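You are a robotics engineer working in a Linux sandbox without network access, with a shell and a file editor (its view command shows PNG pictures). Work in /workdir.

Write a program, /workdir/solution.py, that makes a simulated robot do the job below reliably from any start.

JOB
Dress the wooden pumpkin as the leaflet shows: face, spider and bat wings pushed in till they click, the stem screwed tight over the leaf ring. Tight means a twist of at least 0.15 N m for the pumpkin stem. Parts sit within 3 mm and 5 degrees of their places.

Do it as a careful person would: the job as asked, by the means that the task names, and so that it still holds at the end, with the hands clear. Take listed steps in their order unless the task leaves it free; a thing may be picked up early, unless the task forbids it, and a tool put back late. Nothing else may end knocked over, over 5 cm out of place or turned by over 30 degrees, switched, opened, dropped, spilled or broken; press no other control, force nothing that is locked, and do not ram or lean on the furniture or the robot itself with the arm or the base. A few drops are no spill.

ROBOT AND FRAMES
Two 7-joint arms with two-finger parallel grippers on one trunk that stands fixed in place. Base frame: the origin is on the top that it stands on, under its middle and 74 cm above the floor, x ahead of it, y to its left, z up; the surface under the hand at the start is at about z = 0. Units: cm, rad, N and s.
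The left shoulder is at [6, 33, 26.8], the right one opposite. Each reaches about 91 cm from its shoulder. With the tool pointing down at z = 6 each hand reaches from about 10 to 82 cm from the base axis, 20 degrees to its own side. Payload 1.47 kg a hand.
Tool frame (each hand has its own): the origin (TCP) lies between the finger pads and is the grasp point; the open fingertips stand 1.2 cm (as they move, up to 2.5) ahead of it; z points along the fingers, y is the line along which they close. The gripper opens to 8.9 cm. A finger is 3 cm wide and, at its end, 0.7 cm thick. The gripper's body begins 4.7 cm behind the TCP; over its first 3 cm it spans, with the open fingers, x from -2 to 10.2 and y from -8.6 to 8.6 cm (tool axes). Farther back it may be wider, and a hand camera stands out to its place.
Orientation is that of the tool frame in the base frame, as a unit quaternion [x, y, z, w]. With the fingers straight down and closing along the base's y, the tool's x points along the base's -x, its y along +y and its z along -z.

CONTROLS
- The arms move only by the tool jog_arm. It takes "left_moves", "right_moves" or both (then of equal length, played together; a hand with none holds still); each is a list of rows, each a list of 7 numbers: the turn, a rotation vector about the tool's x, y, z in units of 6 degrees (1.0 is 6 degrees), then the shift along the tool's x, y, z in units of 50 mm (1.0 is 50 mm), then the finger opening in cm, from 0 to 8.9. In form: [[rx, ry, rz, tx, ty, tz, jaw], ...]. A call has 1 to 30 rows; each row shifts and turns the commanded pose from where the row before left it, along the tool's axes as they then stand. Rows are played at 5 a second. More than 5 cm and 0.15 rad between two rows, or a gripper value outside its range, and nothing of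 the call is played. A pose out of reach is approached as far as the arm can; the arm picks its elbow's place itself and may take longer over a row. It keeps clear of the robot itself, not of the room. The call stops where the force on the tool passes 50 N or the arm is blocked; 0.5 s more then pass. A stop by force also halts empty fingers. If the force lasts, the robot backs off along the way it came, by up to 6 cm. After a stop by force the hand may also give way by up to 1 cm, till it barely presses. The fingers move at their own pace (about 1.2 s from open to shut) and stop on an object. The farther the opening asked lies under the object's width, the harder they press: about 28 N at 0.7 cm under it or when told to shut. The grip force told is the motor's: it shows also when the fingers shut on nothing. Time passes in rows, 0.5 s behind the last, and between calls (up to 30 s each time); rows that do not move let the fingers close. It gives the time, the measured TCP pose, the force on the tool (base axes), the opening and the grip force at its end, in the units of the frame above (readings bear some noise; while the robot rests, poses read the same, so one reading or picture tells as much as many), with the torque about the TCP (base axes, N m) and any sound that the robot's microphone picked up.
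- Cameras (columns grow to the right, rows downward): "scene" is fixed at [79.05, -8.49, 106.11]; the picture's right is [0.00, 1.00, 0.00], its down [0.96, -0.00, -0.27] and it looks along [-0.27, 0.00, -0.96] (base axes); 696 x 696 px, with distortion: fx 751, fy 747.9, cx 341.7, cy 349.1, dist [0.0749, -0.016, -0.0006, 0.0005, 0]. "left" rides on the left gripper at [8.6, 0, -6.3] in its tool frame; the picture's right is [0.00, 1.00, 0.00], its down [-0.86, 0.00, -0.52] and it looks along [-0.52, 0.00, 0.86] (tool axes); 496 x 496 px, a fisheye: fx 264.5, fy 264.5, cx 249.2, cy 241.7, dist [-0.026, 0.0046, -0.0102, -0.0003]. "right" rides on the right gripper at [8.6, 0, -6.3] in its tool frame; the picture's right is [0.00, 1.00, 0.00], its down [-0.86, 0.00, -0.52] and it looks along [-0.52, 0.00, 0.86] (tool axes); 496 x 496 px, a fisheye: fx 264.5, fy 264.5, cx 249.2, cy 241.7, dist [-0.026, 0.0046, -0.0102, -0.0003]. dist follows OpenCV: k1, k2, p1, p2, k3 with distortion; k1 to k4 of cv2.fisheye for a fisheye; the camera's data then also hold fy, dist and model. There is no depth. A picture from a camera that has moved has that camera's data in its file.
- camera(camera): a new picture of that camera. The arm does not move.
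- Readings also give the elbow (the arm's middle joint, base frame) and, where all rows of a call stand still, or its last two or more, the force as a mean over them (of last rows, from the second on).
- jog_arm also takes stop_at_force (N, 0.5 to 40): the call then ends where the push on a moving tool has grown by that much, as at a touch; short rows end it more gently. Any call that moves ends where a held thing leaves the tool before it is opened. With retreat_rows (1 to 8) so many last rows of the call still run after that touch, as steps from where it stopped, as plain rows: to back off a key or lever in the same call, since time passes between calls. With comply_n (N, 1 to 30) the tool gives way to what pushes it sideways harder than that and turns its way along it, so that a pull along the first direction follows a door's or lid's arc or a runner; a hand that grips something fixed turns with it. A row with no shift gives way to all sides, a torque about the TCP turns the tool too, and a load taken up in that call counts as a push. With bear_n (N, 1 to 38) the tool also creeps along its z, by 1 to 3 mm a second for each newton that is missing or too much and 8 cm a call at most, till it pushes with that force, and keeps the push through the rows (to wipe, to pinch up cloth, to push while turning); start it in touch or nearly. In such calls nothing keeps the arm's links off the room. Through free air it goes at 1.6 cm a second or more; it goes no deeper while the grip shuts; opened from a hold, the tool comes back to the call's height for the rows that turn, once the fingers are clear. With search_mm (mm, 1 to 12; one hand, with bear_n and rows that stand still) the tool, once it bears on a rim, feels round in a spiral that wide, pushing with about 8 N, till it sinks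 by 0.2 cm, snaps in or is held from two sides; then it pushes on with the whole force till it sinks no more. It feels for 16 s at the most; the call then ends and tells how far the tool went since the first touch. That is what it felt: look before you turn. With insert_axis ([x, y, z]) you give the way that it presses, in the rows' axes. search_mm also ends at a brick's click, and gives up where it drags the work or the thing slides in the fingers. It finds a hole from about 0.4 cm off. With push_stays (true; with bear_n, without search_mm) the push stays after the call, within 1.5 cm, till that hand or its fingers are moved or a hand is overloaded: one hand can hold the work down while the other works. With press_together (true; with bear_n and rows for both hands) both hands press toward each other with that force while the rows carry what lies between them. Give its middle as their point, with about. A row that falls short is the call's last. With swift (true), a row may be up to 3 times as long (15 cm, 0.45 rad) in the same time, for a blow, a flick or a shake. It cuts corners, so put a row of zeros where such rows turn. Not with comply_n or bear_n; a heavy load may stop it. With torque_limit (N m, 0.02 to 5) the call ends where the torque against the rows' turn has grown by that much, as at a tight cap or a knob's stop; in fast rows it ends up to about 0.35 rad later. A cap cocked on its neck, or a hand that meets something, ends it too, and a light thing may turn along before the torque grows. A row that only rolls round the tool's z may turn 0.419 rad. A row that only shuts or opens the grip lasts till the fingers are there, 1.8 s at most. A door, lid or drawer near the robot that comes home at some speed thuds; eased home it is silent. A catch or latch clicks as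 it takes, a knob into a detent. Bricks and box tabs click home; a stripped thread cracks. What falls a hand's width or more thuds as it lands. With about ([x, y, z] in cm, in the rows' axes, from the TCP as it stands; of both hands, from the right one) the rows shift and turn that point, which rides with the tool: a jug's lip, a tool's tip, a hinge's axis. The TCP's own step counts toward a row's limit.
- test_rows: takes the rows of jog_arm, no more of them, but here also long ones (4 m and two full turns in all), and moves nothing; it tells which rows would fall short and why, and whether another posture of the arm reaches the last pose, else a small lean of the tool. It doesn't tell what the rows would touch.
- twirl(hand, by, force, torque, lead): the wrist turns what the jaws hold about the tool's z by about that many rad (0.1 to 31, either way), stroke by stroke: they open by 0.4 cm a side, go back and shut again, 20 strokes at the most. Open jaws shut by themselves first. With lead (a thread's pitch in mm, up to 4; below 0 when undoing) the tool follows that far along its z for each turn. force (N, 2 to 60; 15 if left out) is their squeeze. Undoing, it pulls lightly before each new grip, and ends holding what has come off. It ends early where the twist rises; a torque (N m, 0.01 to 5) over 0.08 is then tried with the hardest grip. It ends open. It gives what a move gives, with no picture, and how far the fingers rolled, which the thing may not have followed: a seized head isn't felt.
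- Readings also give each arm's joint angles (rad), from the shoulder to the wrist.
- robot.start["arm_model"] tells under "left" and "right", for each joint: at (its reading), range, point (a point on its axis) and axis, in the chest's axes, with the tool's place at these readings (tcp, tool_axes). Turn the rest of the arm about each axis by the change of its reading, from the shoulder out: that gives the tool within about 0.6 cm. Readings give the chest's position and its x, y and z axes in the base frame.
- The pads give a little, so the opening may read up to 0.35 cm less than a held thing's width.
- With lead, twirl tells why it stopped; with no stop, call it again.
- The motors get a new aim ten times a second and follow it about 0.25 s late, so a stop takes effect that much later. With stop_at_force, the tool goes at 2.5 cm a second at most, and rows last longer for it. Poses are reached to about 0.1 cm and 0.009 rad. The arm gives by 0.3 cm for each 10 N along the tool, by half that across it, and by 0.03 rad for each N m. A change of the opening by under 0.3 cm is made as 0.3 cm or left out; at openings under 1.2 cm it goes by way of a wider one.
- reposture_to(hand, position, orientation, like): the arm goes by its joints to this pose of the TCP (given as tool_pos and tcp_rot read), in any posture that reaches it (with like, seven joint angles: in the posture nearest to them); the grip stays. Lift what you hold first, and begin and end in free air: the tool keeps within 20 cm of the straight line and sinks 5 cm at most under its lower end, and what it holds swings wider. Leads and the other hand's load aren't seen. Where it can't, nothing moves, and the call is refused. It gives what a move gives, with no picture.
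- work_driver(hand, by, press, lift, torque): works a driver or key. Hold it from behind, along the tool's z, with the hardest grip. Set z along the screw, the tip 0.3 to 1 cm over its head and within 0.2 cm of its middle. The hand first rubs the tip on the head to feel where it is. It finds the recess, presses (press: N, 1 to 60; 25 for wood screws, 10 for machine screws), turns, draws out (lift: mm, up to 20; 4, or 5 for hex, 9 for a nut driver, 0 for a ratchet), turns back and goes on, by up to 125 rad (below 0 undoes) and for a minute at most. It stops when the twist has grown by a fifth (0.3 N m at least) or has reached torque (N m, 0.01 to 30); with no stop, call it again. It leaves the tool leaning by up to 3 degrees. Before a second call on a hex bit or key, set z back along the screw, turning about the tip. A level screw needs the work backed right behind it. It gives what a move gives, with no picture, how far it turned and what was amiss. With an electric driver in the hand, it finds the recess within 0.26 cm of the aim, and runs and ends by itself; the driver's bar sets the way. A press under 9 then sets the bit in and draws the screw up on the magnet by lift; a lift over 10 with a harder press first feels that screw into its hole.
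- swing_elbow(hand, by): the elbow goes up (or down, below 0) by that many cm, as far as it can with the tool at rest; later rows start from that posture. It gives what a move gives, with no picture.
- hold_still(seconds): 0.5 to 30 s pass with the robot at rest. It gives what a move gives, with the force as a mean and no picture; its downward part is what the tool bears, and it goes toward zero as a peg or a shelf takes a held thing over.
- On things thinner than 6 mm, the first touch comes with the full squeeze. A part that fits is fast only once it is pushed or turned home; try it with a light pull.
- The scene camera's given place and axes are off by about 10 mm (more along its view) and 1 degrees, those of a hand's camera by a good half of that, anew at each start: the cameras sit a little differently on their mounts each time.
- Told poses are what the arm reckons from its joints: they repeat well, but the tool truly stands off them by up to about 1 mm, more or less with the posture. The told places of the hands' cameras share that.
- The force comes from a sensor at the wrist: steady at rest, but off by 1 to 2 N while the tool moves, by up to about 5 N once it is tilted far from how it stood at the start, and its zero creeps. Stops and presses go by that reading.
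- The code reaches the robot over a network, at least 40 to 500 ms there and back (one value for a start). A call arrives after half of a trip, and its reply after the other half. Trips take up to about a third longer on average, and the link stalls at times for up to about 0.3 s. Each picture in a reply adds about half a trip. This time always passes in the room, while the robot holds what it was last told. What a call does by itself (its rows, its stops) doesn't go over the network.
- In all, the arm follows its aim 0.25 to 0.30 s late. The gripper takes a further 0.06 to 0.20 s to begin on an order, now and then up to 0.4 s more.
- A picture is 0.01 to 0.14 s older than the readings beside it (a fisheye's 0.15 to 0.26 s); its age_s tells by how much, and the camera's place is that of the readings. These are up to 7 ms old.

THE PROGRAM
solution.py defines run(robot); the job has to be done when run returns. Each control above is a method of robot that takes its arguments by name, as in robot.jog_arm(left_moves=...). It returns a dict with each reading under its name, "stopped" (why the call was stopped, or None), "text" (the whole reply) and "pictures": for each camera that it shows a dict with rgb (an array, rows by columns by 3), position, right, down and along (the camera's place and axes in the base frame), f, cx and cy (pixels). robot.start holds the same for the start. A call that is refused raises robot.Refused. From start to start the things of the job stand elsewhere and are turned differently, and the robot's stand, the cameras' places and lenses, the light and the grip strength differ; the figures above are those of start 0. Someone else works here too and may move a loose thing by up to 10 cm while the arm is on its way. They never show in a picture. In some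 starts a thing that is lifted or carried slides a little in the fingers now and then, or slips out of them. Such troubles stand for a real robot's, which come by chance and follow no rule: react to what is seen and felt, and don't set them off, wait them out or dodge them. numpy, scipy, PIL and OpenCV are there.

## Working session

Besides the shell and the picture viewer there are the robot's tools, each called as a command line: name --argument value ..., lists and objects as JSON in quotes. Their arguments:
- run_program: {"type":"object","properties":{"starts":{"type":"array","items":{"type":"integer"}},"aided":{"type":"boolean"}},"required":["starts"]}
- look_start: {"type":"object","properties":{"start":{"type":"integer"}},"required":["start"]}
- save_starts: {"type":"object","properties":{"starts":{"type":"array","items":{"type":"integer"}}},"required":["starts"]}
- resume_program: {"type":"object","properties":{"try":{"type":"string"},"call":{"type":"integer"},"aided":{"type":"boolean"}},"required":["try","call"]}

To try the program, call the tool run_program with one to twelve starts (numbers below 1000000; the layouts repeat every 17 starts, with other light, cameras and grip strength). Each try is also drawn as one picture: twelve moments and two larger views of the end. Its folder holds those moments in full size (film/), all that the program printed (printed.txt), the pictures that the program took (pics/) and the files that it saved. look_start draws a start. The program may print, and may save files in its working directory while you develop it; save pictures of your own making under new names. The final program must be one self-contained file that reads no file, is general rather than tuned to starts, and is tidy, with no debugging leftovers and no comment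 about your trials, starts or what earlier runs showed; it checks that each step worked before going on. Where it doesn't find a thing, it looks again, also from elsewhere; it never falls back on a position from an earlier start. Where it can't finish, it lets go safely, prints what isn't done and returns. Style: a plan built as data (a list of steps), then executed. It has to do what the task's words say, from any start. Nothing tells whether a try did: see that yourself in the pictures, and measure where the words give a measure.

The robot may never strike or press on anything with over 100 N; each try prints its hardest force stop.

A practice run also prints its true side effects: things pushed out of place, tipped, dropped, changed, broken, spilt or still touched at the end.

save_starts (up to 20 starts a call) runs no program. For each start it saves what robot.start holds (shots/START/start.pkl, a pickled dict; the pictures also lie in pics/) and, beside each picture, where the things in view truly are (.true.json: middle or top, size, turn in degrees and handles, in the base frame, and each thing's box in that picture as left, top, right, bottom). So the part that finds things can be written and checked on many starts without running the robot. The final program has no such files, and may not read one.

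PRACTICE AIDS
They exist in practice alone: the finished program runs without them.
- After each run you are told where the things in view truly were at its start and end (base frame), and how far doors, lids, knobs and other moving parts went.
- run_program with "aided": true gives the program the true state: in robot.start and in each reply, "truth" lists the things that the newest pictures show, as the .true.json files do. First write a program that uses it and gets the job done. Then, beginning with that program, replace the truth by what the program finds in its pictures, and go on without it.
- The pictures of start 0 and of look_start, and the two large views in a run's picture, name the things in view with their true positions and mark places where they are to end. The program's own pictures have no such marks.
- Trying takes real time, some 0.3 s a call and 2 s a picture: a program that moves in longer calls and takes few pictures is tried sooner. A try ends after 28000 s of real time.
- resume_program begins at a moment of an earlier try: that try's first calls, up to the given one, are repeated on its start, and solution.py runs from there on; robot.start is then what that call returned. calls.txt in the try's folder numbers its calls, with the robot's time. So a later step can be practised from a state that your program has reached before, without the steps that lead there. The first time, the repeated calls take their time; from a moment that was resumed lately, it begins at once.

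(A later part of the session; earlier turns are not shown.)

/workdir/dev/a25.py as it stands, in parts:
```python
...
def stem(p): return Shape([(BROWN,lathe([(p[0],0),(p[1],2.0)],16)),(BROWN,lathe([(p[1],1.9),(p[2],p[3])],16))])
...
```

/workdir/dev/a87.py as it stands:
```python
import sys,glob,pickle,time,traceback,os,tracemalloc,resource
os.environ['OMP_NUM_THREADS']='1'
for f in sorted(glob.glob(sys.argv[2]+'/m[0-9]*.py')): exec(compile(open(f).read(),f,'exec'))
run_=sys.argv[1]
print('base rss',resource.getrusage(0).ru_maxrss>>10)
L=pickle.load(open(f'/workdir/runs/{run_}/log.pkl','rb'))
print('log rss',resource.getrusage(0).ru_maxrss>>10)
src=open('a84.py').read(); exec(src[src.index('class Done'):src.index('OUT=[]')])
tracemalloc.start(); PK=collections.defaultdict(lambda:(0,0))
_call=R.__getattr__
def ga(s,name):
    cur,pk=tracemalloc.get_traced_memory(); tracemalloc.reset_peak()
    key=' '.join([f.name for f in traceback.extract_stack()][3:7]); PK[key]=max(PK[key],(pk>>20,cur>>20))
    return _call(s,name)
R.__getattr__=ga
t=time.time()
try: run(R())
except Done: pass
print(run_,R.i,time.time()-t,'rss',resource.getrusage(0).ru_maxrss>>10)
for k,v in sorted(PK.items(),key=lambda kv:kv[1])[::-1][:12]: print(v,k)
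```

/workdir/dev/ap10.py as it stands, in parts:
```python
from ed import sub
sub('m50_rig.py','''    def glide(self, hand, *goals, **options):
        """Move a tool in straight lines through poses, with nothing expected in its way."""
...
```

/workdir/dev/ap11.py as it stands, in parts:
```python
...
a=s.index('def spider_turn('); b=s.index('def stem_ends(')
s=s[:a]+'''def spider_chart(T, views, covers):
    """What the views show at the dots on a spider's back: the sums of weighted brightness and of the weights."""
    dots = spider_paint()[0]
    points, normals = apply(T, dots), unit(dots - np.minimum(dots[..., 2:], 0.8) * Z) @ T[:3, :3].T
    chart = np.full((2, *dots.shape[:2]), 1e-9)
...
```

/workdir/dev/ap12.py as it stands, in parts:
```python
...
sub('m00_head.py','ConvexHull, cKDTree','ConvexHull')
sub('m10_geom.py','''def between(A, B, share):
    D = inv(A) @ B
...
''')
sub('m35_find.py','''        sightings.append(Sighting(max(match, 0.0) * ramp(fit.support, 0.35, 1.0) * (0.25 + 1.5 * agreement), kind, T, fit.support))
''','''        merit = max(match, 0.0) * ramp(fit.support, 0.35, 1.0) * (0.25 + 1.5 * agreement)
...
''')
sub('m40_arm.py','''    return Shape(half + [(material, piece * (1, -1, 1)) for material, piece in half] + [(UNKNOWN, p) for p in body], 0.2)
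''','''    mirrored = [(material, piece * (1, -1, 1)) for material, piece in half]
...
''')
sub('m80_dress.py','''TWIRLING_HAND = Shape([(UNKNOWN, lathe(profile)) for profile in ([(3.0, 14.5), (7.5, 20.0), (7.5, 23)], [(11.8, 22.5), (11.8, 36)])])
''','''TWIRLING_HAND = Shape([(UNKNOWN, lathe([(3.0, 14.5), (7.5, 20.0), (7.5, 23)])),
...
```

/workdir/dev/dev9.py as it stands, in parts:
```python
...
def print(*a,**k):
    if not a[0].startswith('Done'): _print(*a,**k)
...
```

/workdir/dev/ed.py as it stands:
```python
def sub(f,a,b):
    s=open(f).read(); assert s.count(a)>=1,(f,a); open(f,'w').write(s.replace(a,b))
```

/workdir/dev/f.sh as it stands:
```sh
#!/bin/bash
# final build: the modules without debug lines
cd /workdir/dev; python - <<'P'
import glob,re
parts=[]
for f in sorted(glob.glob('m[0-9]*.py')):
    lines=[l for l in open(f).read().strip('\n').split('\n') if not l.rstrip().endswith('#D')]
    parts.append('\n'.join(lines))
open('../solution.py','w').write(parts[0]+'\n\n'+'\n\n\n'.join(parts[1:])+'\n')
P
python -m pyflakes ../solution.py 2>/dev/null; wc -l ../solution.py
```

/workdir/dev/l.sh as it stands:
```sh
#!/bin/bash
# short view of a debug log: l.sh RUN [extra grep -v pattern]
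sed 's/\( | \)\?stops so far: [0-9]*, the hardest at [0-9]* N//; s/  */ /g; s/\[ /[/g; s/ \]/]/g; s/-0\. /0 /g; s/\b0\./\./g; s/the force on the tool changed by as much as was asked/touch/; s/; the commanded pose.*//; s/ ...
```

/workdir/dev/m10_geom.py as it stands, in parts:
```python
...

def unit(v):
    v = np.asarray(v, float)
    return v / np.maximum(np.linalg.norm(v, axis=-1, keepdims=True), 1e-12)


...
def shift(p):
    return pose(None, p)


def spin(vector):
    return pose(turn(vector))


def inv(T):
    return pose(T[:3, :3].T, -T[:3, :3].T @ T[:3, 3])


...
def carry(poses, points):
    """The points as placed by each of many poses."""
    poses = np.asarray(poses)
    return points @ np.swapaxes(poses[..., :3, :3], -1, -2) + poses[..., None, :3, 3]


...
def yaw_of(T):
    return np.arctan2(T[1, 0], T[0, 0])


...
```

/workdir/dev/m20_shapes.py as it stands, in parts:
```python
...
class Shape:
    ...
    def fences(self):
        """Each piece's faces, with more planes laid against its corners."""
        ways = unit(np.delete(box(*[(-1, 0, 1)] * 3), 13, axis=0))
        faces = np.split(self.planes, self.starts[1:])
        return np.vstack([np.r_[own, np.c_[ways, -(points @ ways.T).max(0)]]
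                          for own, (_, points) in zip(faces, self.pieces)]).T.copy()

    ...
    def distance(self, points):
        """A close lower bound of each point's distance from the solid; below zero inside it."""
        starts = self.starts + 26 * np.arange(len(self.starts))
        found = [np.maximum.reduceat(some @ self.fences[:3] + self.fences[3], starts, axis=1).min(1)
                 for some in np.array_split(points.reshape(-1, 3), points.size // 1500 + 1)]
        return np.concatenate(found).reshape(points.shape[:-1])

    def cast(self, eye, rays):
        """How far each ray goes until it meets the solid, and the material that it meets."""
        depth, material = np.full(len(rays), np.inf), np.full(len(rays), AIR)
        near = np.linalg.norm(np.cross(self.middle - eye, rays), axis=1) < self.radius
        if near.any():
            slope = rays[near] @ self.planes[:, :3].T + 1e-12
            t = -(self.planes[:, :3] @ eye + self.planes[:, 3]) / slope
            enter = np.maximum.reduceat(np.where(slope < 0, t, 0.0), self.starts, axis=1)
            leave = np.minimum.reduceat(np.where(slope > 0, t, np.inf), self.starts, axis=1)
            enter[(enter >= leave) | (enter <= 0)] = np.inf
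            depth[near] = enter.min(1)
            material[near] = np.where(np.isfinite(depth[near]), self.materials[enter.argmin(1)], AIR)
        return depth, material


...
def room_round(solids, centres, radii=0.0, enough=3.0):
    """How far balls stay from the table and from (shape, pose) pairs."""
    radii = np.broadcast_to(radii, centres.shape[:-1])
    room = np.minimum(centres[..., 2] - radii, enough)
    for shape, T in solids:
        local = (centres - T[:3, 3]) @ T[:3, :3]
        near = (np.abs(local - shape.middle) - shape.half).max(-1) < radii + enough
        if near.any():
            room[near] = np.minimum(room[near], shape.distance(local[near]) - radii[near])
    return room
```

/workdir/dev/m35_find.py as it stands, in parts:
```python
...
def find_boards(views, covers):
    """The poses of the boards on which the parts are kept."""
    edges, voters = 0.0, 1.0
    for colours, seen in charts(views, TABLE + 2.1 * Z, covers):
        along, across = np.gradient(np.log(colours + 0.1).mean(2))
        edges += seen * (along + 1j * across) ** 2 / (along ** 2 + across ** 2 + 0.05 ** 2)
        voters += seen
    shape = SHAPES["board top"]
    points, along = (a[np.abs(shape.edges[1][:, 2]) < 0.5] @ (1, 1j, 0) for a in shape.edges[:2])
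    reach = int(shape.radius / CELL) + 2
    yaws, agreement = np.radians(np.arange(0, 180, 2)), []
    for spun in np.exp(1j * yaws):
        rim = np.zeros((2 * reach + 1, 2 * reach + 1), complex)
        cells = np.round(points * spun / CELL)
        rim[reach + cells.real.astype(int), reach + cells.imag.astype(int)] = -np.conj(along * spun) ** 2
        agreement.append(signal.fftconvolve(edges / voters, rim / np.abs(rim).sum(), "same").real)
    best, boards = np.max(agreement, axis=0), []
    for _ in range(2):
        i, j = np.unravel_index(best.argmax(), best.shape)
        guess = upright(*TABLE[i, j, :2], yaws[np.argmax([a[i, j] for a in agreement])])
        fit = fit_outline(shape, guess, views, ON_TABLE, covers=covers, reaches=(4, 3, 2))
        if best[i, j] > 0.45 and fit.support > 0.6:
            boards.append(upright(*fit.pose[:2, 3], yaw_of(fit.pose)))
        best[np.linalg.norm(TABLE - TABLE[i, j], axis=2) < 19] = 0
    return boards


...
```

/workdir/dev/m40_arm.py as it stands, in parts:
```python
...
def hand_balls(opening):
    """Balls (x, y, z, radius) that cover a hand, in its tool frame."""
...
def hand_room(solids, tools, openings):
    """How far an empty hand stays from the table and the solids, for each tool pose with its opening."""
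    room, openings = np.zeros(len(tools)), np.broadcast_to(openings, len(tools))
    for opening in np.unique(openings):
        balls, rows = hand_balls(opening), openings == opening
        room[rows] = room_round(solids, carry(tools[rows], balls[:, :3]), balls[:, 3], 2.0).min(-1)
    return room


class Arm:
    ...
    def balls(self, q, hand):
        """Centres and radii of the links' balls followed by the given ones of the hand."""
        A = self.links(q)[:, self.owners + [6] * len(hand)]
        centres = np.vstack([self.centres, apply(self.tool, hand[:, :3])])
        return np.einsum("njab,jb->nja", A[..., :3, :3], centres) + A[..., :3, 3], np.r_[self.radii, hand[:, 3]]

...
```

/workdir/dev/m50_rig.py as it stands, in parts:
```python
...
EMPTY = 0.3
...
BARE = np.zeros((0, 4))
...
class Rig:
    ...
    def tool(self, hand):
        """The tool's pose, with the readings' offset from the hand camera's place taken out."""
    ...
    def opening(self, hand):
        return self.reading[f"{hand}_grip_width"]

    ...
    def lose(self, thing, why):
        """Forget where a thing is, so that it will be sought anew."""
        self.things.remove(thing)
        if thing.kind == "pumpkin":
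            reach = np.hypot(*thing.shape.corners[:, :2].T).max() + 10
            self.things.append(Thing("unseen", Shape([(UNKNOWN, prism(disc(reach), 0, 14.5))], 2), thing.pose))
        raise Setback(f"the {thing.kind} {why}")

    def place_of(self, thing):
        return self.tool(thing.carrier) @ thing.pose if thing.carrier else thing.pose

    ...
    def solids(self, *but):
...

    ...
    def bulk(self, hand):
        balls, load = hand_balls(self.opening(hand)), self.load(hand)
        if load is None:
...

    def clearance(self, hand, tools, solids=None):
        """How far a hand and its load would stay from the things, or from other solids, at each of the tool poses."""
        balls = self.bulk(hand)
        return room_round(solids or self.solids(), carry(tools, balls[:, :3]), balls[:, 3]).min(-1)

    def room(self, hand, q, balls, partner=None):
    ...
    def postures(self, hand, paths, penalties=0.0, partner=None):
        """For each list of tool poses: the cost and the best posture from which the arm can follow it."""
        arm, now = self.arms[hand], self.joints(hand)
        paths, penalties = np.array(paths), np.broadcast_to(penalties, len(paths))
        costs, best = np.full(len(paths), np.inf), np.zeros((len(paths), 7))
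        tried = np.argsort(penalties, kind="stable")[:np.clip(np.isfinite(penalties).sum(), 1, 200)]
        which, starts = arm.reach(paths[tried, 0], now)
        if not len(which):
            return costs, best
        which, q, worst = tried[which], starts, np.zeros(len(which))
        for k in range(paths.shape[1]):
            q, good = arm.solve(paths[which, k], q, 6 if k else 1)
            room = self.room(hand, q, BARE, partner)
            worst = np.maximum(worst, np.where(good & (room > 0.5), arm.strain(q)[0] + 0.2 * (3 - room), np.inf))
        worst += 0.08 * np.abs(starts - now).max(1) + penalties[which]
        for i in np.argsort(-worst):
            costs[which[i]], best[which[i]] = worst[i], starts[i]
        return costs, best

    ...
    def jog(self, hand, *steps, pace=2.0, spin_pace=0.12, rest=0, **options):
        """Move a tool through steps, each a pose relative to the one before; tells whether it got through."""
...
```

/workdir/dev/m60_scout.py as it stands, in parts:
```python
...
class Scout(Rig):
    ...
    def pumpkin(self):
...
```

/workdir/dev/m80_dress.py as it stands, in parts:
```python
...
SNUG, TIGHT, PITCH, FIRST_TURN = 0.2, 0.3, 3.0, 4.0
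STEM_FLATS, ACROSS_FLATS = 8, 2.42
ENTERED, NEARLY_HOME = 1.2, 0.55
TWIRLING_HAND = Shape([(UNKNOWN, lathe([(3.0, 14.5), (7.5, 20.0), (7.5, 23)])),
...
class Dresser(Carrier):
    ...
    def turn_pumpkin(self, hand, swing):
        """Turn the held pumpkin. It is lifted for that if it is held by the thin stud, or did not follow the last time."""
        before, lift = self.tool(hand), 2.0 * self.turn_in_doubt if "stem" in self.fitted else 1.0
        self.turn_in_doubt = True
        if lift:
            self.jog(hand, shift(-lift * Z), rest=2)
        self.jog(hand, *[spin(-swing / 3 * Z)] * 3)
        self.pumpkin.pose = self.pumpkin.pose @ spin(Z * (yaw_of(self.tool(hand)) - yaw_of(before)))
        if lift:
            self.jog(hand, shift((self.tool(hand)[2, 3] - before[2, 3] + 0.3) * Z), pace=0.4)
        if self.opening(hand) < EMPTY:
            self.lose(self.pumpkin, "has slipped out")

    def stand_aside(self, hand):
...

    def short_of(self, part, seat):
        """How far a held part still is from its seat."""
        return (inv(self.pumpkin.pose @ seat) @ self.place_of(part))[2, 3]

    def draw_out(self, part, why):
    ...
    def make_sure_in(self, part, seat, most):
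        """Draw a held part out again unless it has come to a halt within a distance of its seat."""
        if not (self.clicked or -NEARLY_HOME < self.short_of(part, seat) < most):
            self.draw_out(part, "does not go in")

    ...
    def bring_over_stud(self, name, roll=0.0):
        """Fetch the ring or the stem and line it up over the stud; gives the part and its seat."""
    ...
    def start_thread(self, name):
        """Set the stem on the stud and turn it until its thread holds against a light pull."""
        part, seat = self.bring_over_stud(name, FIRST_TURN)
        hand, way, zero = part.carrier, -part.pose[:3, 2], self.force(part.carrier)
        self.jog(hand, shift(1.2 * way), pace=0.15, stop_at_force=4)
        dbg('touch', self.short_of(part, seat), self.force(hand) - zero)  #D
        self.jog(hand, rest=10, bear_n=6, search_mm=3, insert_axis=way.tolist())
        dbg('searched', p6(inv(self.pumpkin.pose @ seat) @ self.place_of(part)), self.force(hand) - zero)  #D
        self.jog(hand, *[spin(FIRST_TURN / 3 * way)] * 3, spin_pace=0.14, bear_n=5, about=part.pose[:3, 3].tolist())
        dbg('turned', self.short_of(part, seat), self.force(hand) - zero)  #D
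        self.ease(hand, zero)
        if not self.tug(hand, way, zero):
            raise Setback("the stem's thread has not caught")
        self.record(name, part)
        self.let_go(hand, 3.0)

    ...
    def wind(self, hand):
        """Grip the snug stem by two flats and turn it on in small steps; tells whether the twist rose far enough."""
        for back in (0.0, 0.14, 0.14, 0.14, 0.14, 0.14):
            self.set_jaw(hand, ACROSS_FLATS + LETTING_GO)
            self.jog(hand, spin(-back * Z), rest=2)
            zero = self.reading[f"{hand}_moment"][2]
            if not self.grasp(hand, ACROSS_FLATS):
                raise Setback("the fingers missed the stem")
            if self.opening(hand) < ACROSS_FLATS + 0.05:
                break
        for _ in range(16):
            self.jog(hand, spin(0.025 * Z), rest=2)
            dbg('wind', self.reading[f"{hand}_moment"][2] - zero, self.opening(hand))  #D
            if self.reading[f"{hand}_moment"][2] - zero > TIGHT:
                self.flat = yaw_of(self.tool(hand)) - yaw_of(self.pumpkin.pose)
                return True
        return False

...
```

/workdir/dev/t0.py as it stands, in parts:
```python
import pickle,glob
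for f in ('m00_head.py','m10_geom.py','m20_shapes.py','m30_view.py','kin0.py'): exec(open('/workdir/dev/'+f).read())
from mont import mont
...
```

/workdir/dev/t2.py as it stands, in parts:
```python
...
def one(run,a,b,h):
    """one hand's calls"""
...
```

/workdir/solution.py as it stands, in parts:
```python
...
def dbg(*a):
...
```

```bash
cd /workdir; W=150 dev/l.sh 026_start60 'follow\|ways\|identify' | awk -F'[][]' '$2>=335 && $2<=420'; W=150 dev/l.sh 026_start53 'follow' | awk -F'[][]' '$2>=135 && $2<=156'
```

```text
[335] load eye .66 385.73 True [0 -.02 .02] ERR [-.05 .05 -.09] tilt 90/90 yaw 0/-180
[337] load eye .58 260.21 True [0 . .03] ERR [-.06 .04 -.09] tilt 90/90 yaw 1/-180
[344] pumpkin .54 478.07 7 [0 -.02 -.28] ERR [.04 .01 .04] yaw -19.3/-19
[346] grasp right 1.00 .95
[352] load eye .69 379.62 True [.02 -.02 .05] ERR [-.05 .1 .04] tilt 58/58 yaw 32/-114
[352] pumpkin .63 655.59 3 [.04 -.13 5.61] ERR [-.01 . -.01] yaw -159.9/-160
[355] load eye .64 411.59 True [.01 -.01 .03] ERR [-.09 .11 .06] tilt 58/58 yaw 37/-109
[355] pumpkin .62 1150.51 3 [.02 0 -.05] ERR [-.02 .01 .01] yaw -159.9/-160
[358] load eye .60 430.89 True [0 -.01 .01] ERR [-.11 .05 .04] tilt 58/58 yaw 37/-109
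[358] pumpkin .63 1679.42 3 [.01 .02 -.01] ERR [-.02 -.01 .01] yaw -159.9/-160
[360] <jog_arm> stopped in row 7 (left hand): touch
[360] slide 1.43 [-.4 -.5 -.4]
[361] <jog_arm> the left tool went since the first touch: [.82, -.42, .14]
[361] searched [.32 -.73 -.3 .44 -.46 1.81] [-1.44 6.03 3.02]
[375] load eye .18 281.00 True [.05 .09 -.] ERR [.08 .05 .07] tilt 58/57 yaw 38/-106
[376] SETBACK the eye does not go in attempt push_in make_sure_in draw_out
[385] load eye .36 245.82 True [.04 .16 -.02] ERR [.04 0 .09] tilt 58/55 yaw 38/-103
[390] pumpkin .69 954.06 3 [-.27 .33 -6.51] ERR [.04 .03 .01] yaw -166.4/-166
[392] grasp right 1.00 .95
[395] load eye .50 344.64 False [-.04 -.1 -6.03] ERR [-.05 .04 .04] tilt 54/54 yaw 36/-105
[395] pumpkin .68 920.11 3 [.07 .07 .02] ERR [-.03 -.01 .02] yaw -166.4/-166
[398] load eye .67 419.16 True [.01 -.02 -.05] ERR [-.09 .07 .07] tilt 58/59 yaw 30/-113
[398] pumpkin .64 1567.08 3 [.01 0 -.] ERR [-.04 0 .03] yaw -166.4/-166
[401] load eye .66 413.17 True [.01 -.01 -.01] ERR [-.03 .02 .08] tilt 58/59 yaw 30/-113
[401] pumpkin .62 2278.32 3 [.01 .01 -.04] ERR [-.04 -.01 .03] yaw -166.5/-166
[403] <jog_arm> stopped in row 7 (left hand): touch
[403] slide 1.45 [-.2 -.5 -.9]
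[404] <jog_arm> the left tool went since the first touch: [.2, -1.09, -.62] | stopped in row 10 (left hand): sank
[404] searched [-.03 . .2 -.04 -.96 -.34] [-1.97 3.2 1.73]
[418] load eye .22 317.51 True [.09 -.07 -.01] ERR [.01 .17 .18] tilt 58/58 yaw 31/-112
[135] ===== 2 push_in left eye t 261 real 740
[142] identify eye eye 3.18/.87 179 eye .00/.15 62 eye .00/.31 90 spider .00/.03 89 spider .00/.08 89
[142] ways eye 0 99.0 40 2.9 40 8.4
[142] pick right 3.48 2.95 fit False pass True .98 2.38 [0 0 1.] lean 0 ERR [-.03 .02 -.01] tilt 180/180 yaw 28/26
[144] SETBACK the right arm finds no free way attempt push_in fetch pick_up go travel
[152] identify eye eye 4.77/.88 0 eye .83/.54 179 eye .00/.31 62 eye .00/.30 90 eye .00/.34 62
[152] ways eye 40 .8 0 99.0 40 8.3
[152] pick right 1.09 .79 fit True pass False 2.66 4.06 [. 0 -1.] lean 0 ERR [-.09 -.03 .08] tilt 0/0 yaw -1/90
```

```bash
cd /workdir; cat runs/02[56]_start*/dbg.txt | grep "\] searched" | python -c "
import sys,re,numpy as np
v=[np.hypot(*map(float,re.search(r'searched \[(.*?)\]',l).group(1).split()[:2])) for l in sys.stdin]
print(len(v),np.sort(v)[-14:].round(2))"
cd dev; cat > ap13.py <<'E'
from ed import sub
sub('m80_dress.py','''        """Turn the held pumpkin. It is lifted for that if it is held by the thin stud, or did not follow the last time."""
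        before, lift = self.tool(hand), 2.0 * self.turn_in_doubt if "stem" in self.fitted else 1.0
        self.turn_in_doubt = True
        if lift:
            self.jog(hand, shift(-lift * Z), rest=2)
        self.jog(hand, *[spin(-swing / 3 * Z)] * 3)
        self.pumpkin.pose = self.pumpkin.pose @ spin(Z * (yaw_of(self.tool(hand)) - yaw_of(before)))
        if lift:
            self.jog(hand, shift((self.tool(hand)[2, 3] - before[2, 3] + 0.3) * Z), pace=0.4)
        if self.opening(hand) < EMPTY:
            self.lose(self.pumpkin, "has slipped out")
''','''        """Turn the held pumpkin; off the table where its drag would make the stud slip or undo the stem."""
        before = self.tool(hand)
        lift = 2.0 * (swing > 0 or self.turn_in_doubt) if "stem" in self.fitted else 1.0
        self.turn_in_doubt = True
        if lift:
            self.jog(hand, shift(-lift * Z), rest=2)
        self.jog(hand, *[spin(-swing / 3 * Z)] * 3)
        self.pumpkin.pose = self.pumpkin.pose @ spin(Z * (yaw_of(self.tool(hand)) - yaw_of(before)))
        if lift and self.opening(hand) > EMPTY:
            self.jog(hand, shift((self.tool(hand)[2, 3] - before[2, 3] + 0.3) * Z), pace=0.4)
        if self.opening(hand) < EMPTY:
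            self.lose(self.pumpkin, "has slipped out")
''')
E
python ap13.py; python - <<'E'
from t2 import *
one('026_start58',43,52,'left'); one('026_start58',158,166,'right'); one('026_start58',661,668,'right'); one('026_start51',729,736,'right')
E
```

```text
124 [0.26 0.26 0.27 0.28 0.29 0.31 0.32 0.35 0.37 0.44 0.47 0.59 0.8  0.97]
43 jog   [49.11, -4.32, 14.85] yaw -89 F [0.1, 0.1, 0.2] M [-0.03, -0.04, 0.01] 0.96 27.6 
44 jog [0.0, 0.0, 0.0, 0.0, 0.0, -1.0]  [49.16, -4.31, 15.86] yaw -89 F [-0.1, 0.2, -8.3] M [-0.05, -0.01, 0.0] 0.92 28.2 
45 jog [0.0, 0.0, -94.3, 0.0, 0.0, 0.0]  [49.36, -4.37, 16.63] yaw 5 F [0.2, 3.3, 8.1] M [0.07, 0.01, -0.04] 0.0 20.0 
46 jog [0.0, 0.0, 0.0, 0.0, 0.0, 2.1]  [49.6, -4.65, 16.72] yaw 5 F [-9.3, 10.6, 40.2] M [0.29, 0.42, -0.03] 0.0 22.3 
49 jog [0.0, 0.0, 0.0, -0.2, -0.3, -1.2]  [49.34, -4.34, 16.65] yaw 5 F [0.0, 2.0, 19.7] M [0.08, 0.06, 0.0] 0.0 21.8 
50 jog [0.0, 0.0, 0.0, 0.0, -0.1, -0.6]  [49.24, -4.42, 16.68] yaw 5 F [-0.3, -0.2, 0.3] M [0.04, -0.05, 0.01] 0.0 20.6 stopped in row 3 (left hand): 
51 jog [0.0, 0.0, 0.0, 0.1, 0.1, -0.3]  [49.4, -4.37, 16.98] yaw 5 F [-0.2, 0.1, -0.1] M [-0.02, -0.03, 0.0] 0.0 20.5 
52 jog [0.0, 0.0, 0.0, 0.0, 0.0, 0.0]  [49.4, -4.37, 16.97] yaw 5 F [-0.3, 0.0, 0.0] M [0.0, -0.05, 0.0] 1.4 0.0 
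158 jog   [48.84, -4.36, 14.93] yaw -25 F [1.1, 2.6, -0.1] M [-0.02, -0.02, -0.01] 0.96 27.9 
159 jog [0.0, 0.0, 0.0, 0.0, 0.0, -1.0]  [48.81, -4.46, 15.86] yaw -25 F [-0.1, 0.6, -9.0] M [-0.1, 0.01, -0.02] 0.96 28.0 
160 jog [0.0, 0.0, -160.3, 0.0, 0.0, 0.0]  [49.06, -4.14, 16.69] yaw 23 F [0.0, 0.6, -0.2] M [-0.07, 0.01, -0.02] 0.0 23.3 stopped in row 8 (right hand):
161 jog [0.0, 0.0, 0.0, 0.0, 0.0, 2.1]  [49.42, -3.9, 16.76] yaw 23 F [-8.6, -5.4, 32.1] M [-0.37, 0.25, -0.01] 0.0 22.9 
164 jog [0.0, 0.0, 0.0, -0.3, 0.0, -1.0]  [49.04, -4.13, 16.63] yaw 23 F [-3.2, -1.0, 15.8] M [-0.18, 0.09, -0.03] 0.0 22.7 
165 jog [0.0, 0.0, 0.0, -0.1, -0.0, -0.5]  [49.03, -4.14, 16.64] yaw 23 F [3.0, 2.1, 6.3] M [-0.08, -0.08, 0.0] 0.0 23.2 
166 jog [0.0, 0.0, 0.0, 0.1, -0.0, -0.2]  [49.0, -4.18, 16.65] yaw 23 F [1.5, 1.4, 4.4] M [-0.08, -0.07, 0.0] 0.0 22.9 
661 jog [-0.2, 0.1, 0.2, -0.0, -0.1, 6.0] {'stop_at_force': 8} [48.58, -4.2, 15.69] yaw 131 F [0.6, 1.0, -1.2] M [-0.13, 0.11, -0.01] 4.64 0.1 
662 jog   [48.65, -4.13, 15.84] yaw 131 F [2.7, 2.6, -0.2] M [-0.08, 0.11, -0.02] 2.79 28.2 
663 jog [0.0, 0.0, 0.0, 0.0, 0.0, -2.0]  [48.59, -4.21, 17.69] yaw 131 F [0.5, 0.9, -10.2] M [-0.09, 0.11, -0.02] 2.44 27.5 
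664 jog [0.0, 0.0, -27.8, 0.0, 0.0, 0.0]  [48.56, -4.18, 17.71] yaw 158 F [0.7, 0.9, -9.8] M [-0.13, 0.15, -0.01] 2.44 28.4 
665 jog [0.0, 0.0, 0.0, 0.0, 0.0, 2.2]  [48.95, -4.26, 16.71] yaw 158 F [-0.3, -3.9, 10.1] M [-0.18, 0.22, 0.0] 2.44 28.4 
666 jog  {'bear_n': 30} [48.92, -4.31, 16.68] yaw 159 F [-0.9, -0.4, 20.9] M [-0.22, 0.2, -0.03] 2.44 27.9 
729 jog [-0.1, 0.2, -0.4, 0.2, -0.0, 5.9] {'stop_at_force': 8} [52.42, -3.65, 15.84] yaw 171 F [-0.2, -0.4, 0.4] M [0.07, -0.03, -0.02] 4.72 0.1 
730 jog   [52.39, -3.6, 15.84] yaw 171 F [-0.2, 1.3, 0.6] M [0.09, -0.08, 0.01] 2.59 27.7 
731 jog [0.0, 0.0, 0.0, 0.0, 0.0, -2.0]  [52.42, -3.71, 17.81] yaw 171 F [-0.4, -0.3, -9.3] M [0.04, -0.03, -0.02] 2.39 27.4 
732 jog [0.0, 0.0, 196.7, 0.0, 0.0, 0.0]  [52.44, -3.7, 17.8] yaw -24 F [-0.1, -0.4, -9.3] M [0.05, -0.03, -0.01] 2.39 27.6 
733 jog [0.0, 0.0, 98.3, 0.0, 0.0, 0.0]  [52.45, -3.69, 17.75] yaw -123 F [0.0, -0.2, -9.3] M [0.03, 0.01, -0.01] 2.39 28.4 
734 jog [0.0, 0.0, 0.0, 0.0, 0.0, 2.2]  [52.61, -3.52, 17.16] yaw -123 F [-6.9, -4.6, 15.2] M [-0.01, 0.27, -0.01] 2.39 28.1 
735 jog  {'bear_n': 30} [52.32, -3.77, 17.09] yaw -123 F [-2.5, -2.1, 20.7] M [0.12, 0.13, -0.04] 2.39 27.9 
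```

```bash
cd /workdir/dev; cat > ap14.py <<'E'
from ed import sub
sub('m10_geom.py','''def unit(v):''','''def in_batches(function, rows, size=400):
    """Apply a function to many rows, a few at a time to save memory."""
    return np.concatenate([function(some) for some in np.array_split(rows, len(rows) // size + 1)])


def unit(v):''')
sub('m20_shapes.py','''        found = [np.maximum.reduceat(some @ self.fences[:3] + self.fences[3], starts, axis=1).min(1)
                 for some in np.array_split(points.reshape(-1, 3), points.size // 1500 + 1)]
        return np.concatenate(found).reshape(points.shape[:-1])
''','''
        def bound(some):
            return np.maximum.reduceat(some @ self.fences[:3] + self.fences[3], starts, axis=1).min(1)

        return in_batches(bound, points.reshape(-1, 3)).reshape(points.shape[:-1])
''')
sub('m20_shapes.py','''        near = np.linalg.norm(np.cross(self.middle - eye, rays), axis=1) < self.radius
        if near.any():
''','''        close = np.flatnonzero(np.linalg.norm(np.cross(self.middle - eye, rays), axis=1) < self.radius)
        for done in range(0, len(close), 400):
            near = close[done:done + 400]
''')
sub('m20_shapes.py','''            room[near] = np.minimum(room[near], shape.distance(local[near]) - radii[near])
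    return room
''','''            room[near] = np.minimum(room[near], shape.distance(local[near]) - radii[near])
    return room


def least_room(solids, poses, balls, enough=3.0):
    """For each of the poses of a body made of balls, how far it stays from the table and the solids."""
    def room(some):
        return room_round(solids, carry(some, balls[:, :3]), balls[:, 3], enough).min(-1)

    return in_batches(room, poses.reshape(-1, 4, 4)).reshape(poses.shape[:-2])
''')
sub('m40_arm.py','''        balls, rows = hand_balls(opening), openings == opening
        room[rows] = room_round(solids, carry(tools[rows], balls[:, :3]), balls[:, 3], 2.0).min(-1)
''','''        rows = openings == opening
        room[rows] = least_room(solids, tools[rows], hand_balls(opening), 2.0)
''')
sub('m50_rig.py','''        balls = self.bulk(hand)
        return room_round(solids or self.solids(), carry(tools, balls[:, :3]), balls[:, 3]).min(-1)
''','''        return least_room(solids or self.solids(), tools, self.bulk(hand))
''')
sub('m50_rig.py','''            room = self.room(hand, q, BARE, partner)
''','''            room = in_batches(lambda some: self.room(hand, some, BARE, partner), q)
''')
sub('m80_dress.py','''        if not (self.clicked or -NEARLY_HOME < self.short_of(part, seat) < most):
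''','''        *aside, short = self.offset(part, seat)
        if not (self.clicked or (-NEARLY_HOME < short < most and np.hypot(*aside) < ASTRAY)):
''')
sub('m80_dress.py','''    def short_of(self, part, seat):
        """How far a held part still is from its seat."""
        return (inv(self.pumpkin.pose @ seat) @ self.place_of(part))[2, 3]
''','''    def offset(self, part, seat):
        """Where a held part is, seen from its seat."""
        return (inv(self.pumpkin.pose @ seat) @ self.place_of(part))[:3, 3]

    def short_of(self, part, seat):
        return self.offset(part, seat)[2]
''')
sub('m80_dress.py','ENTERED, NEARLY_HOME = 1.2, 0.55','ENTERED, NEARLY_HOME, ASTRAY = 1.2, 0.55, 0.65')
E
python ap14.py; (python a87.py 026_start54 . | grep -v Done > /tmp/a.log &) ; python a87.py 026_start61 . | grep -v Done; cat /tmp/a.log
```

```text
base rss 122
log rss 288
Setback: no good grip on the spider was had.
026_start61 780 235.31924700737 rss 457
(142, 2) push_in fetch pick_up locate
(66, 59) push_in line_up glide jog
(62, 38) push_in slide_on jog call
(59, 38) push_in fetch hand_over set_jaw
(59, 35) start_thread bring_over_stud fetch pick_up
(59, 0) push_in fetch survey tour
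(58, 43) push_in fetch pick_up set_jaw
(57, 50) tighten steady glide jog
(57, 44) park travel call ga
(57, 44) tighten glide jog call
(56, 44) tighten let_go set_jaw jog
(56, 40) push_in fetch put_down go
base rss 122
log rss 259
026_start54 690 197.37453031539917 rss 428
(142, 2) push_in fetch pick_up locate
(67, 59) push_in line_up glide jog
(62, 38) push_in slide_on jog call
(59, 35) start_thread bring_over_stud fetch pick_up
(58, 43) push_in fetch pick_up set_jaw
(57, 50) tighten steady glide jog
(57, 44) tighten glide jog call
(56, 44) tighten let_go set_jaw jog
(55, 52) push_in fetch pick_up glide
(55, 44) park travel call ga
(55, 42) push_in hold_pumpkin glide jog
(54, 47) push_in fetch pick_up go
```

```bash
cd /workdir/dev; cat > ap15.py <<'E'
from ed import sub
sub('m35_find.py','rim / np.abs(rim).sum(), "same").real)','rim / np.abs(rim).sum(), "same").real.astype(np.float32))')
sub('m80_dress.py','''            dbg('wind', self.reading[f"{hand}_moment"][2] - zero, self.opening(hand))  #D
            if self.reading[f"{hand}_moment"][2] - zero > TIGHT:
''','''            twist = self.reading[f"{hand}_moment"][2] - zero
            dbg('wind', twist, self.opening(hand))  #D
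            if twist > TIGHT:
                print(f"The stem takes a twist of {twist:.2f} N m.")
''')
E
python ap15.py; ls ../runs/026_start54 ../runs/026_start54/film; ./f.sh; cd ..; python - <<'E'
import ast,re
src=open('solution.py').read(); t=ast.parse(src)
names=set()
for n in ast.walk(t):
    if isinstance(n,(ast.FunctionDef,ast.ClassDef)): names.add(n.name)
for n in t.body:
    if isinstance(n,ast.Assign):
        for x in ast.walk(n.targets[0]):
            if isinstance(x,ast.Name): names.add(x.id)
    if isinstance(n,(ast.Import,ast.ImportFrom)): names|={a.asname or a.name for a in n.names}
print('unused',[n for n in names if len(re.findall(r'\b'+n+r'\b',src))<2])
for f in ast.walk(t):
    if isinstance(f,ast.FunctionDef):
        st={x.id for x in ast.walk(f) if isinstance(x,ast.Name) and isinstance(x.ctx,ast.Store)}|{a.arg for a in f.args.args}
        ld={x.id for x in ast.walk(f) if isinstance(x,ast.Name) and isinstance(x.ctx,ast.Load)}
        if st-ld-{'_','self'}: print(f.name,st-ld)
print([i for i,l in enumerate(src.split('\n')) if len(l)>120], re.findall('dbg|true_of|p6|traceback|truth',src))
import solution
E
```

```text
../runs/026_start54:
calls.txt
dbg.txt
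film
film.png
log.pkl
pics
printed.txt
solution.py
states.pkl

../runs/026_start54/film:
00_0s.png
01_68s.png
02_93s.png
03_137s.png
04_193s.png
05_291s.png
06_360s.png
07_504s.png
08_695s.png
09_944s.png
10_1049s.png
11_1172s.png
2294 ../solution.py
unused ['run']
start_thread {'seat'}
[] []
```

View /workdir/runs/026_start54/film.png

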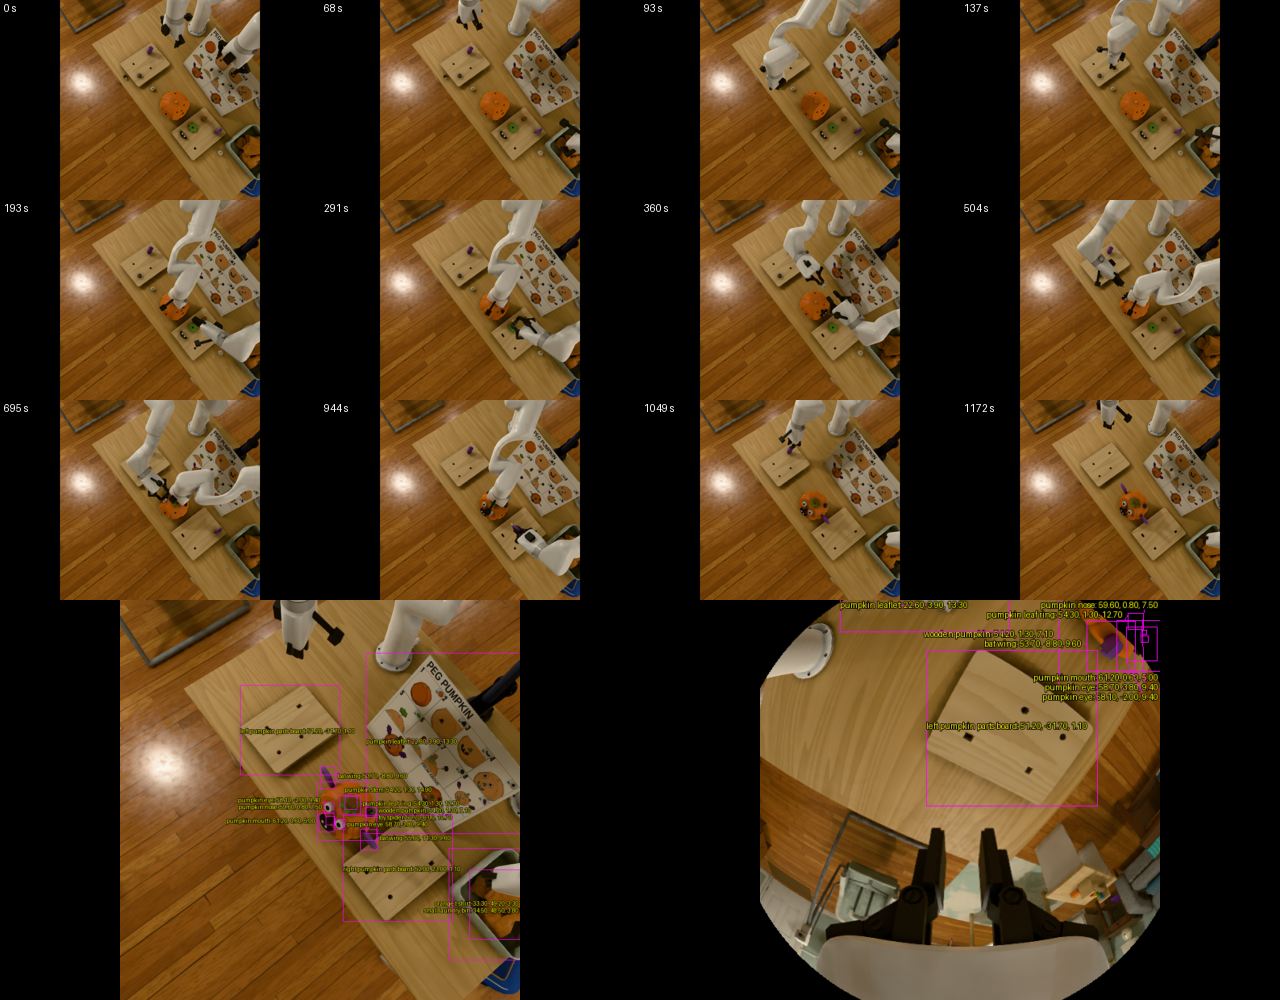

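```bash
cd /workdir; cat runs/02[56]_start*/dbg.txt | grep "\] in " | awk '{for(i=1;i<=NF;i++) if($i=="True"||$i=="False") print $i}' | sort | uniq -c; cd dev; python - <<'E'
from ed import sub
sub('m80_dress.py','''        part, seat = self.bring_over_stud(name, FIRST_TURN)
''','''        part, _ = self.bring_over_stud(name, FIRST_TURN)
        seat = _  #D
''')
E
./f.sh; mkdir -p bak5; cp m[0-9]*.py bak5/; cd ..; python -c "import solution"
```

```text
    159 True
2294 ../solution.py
```

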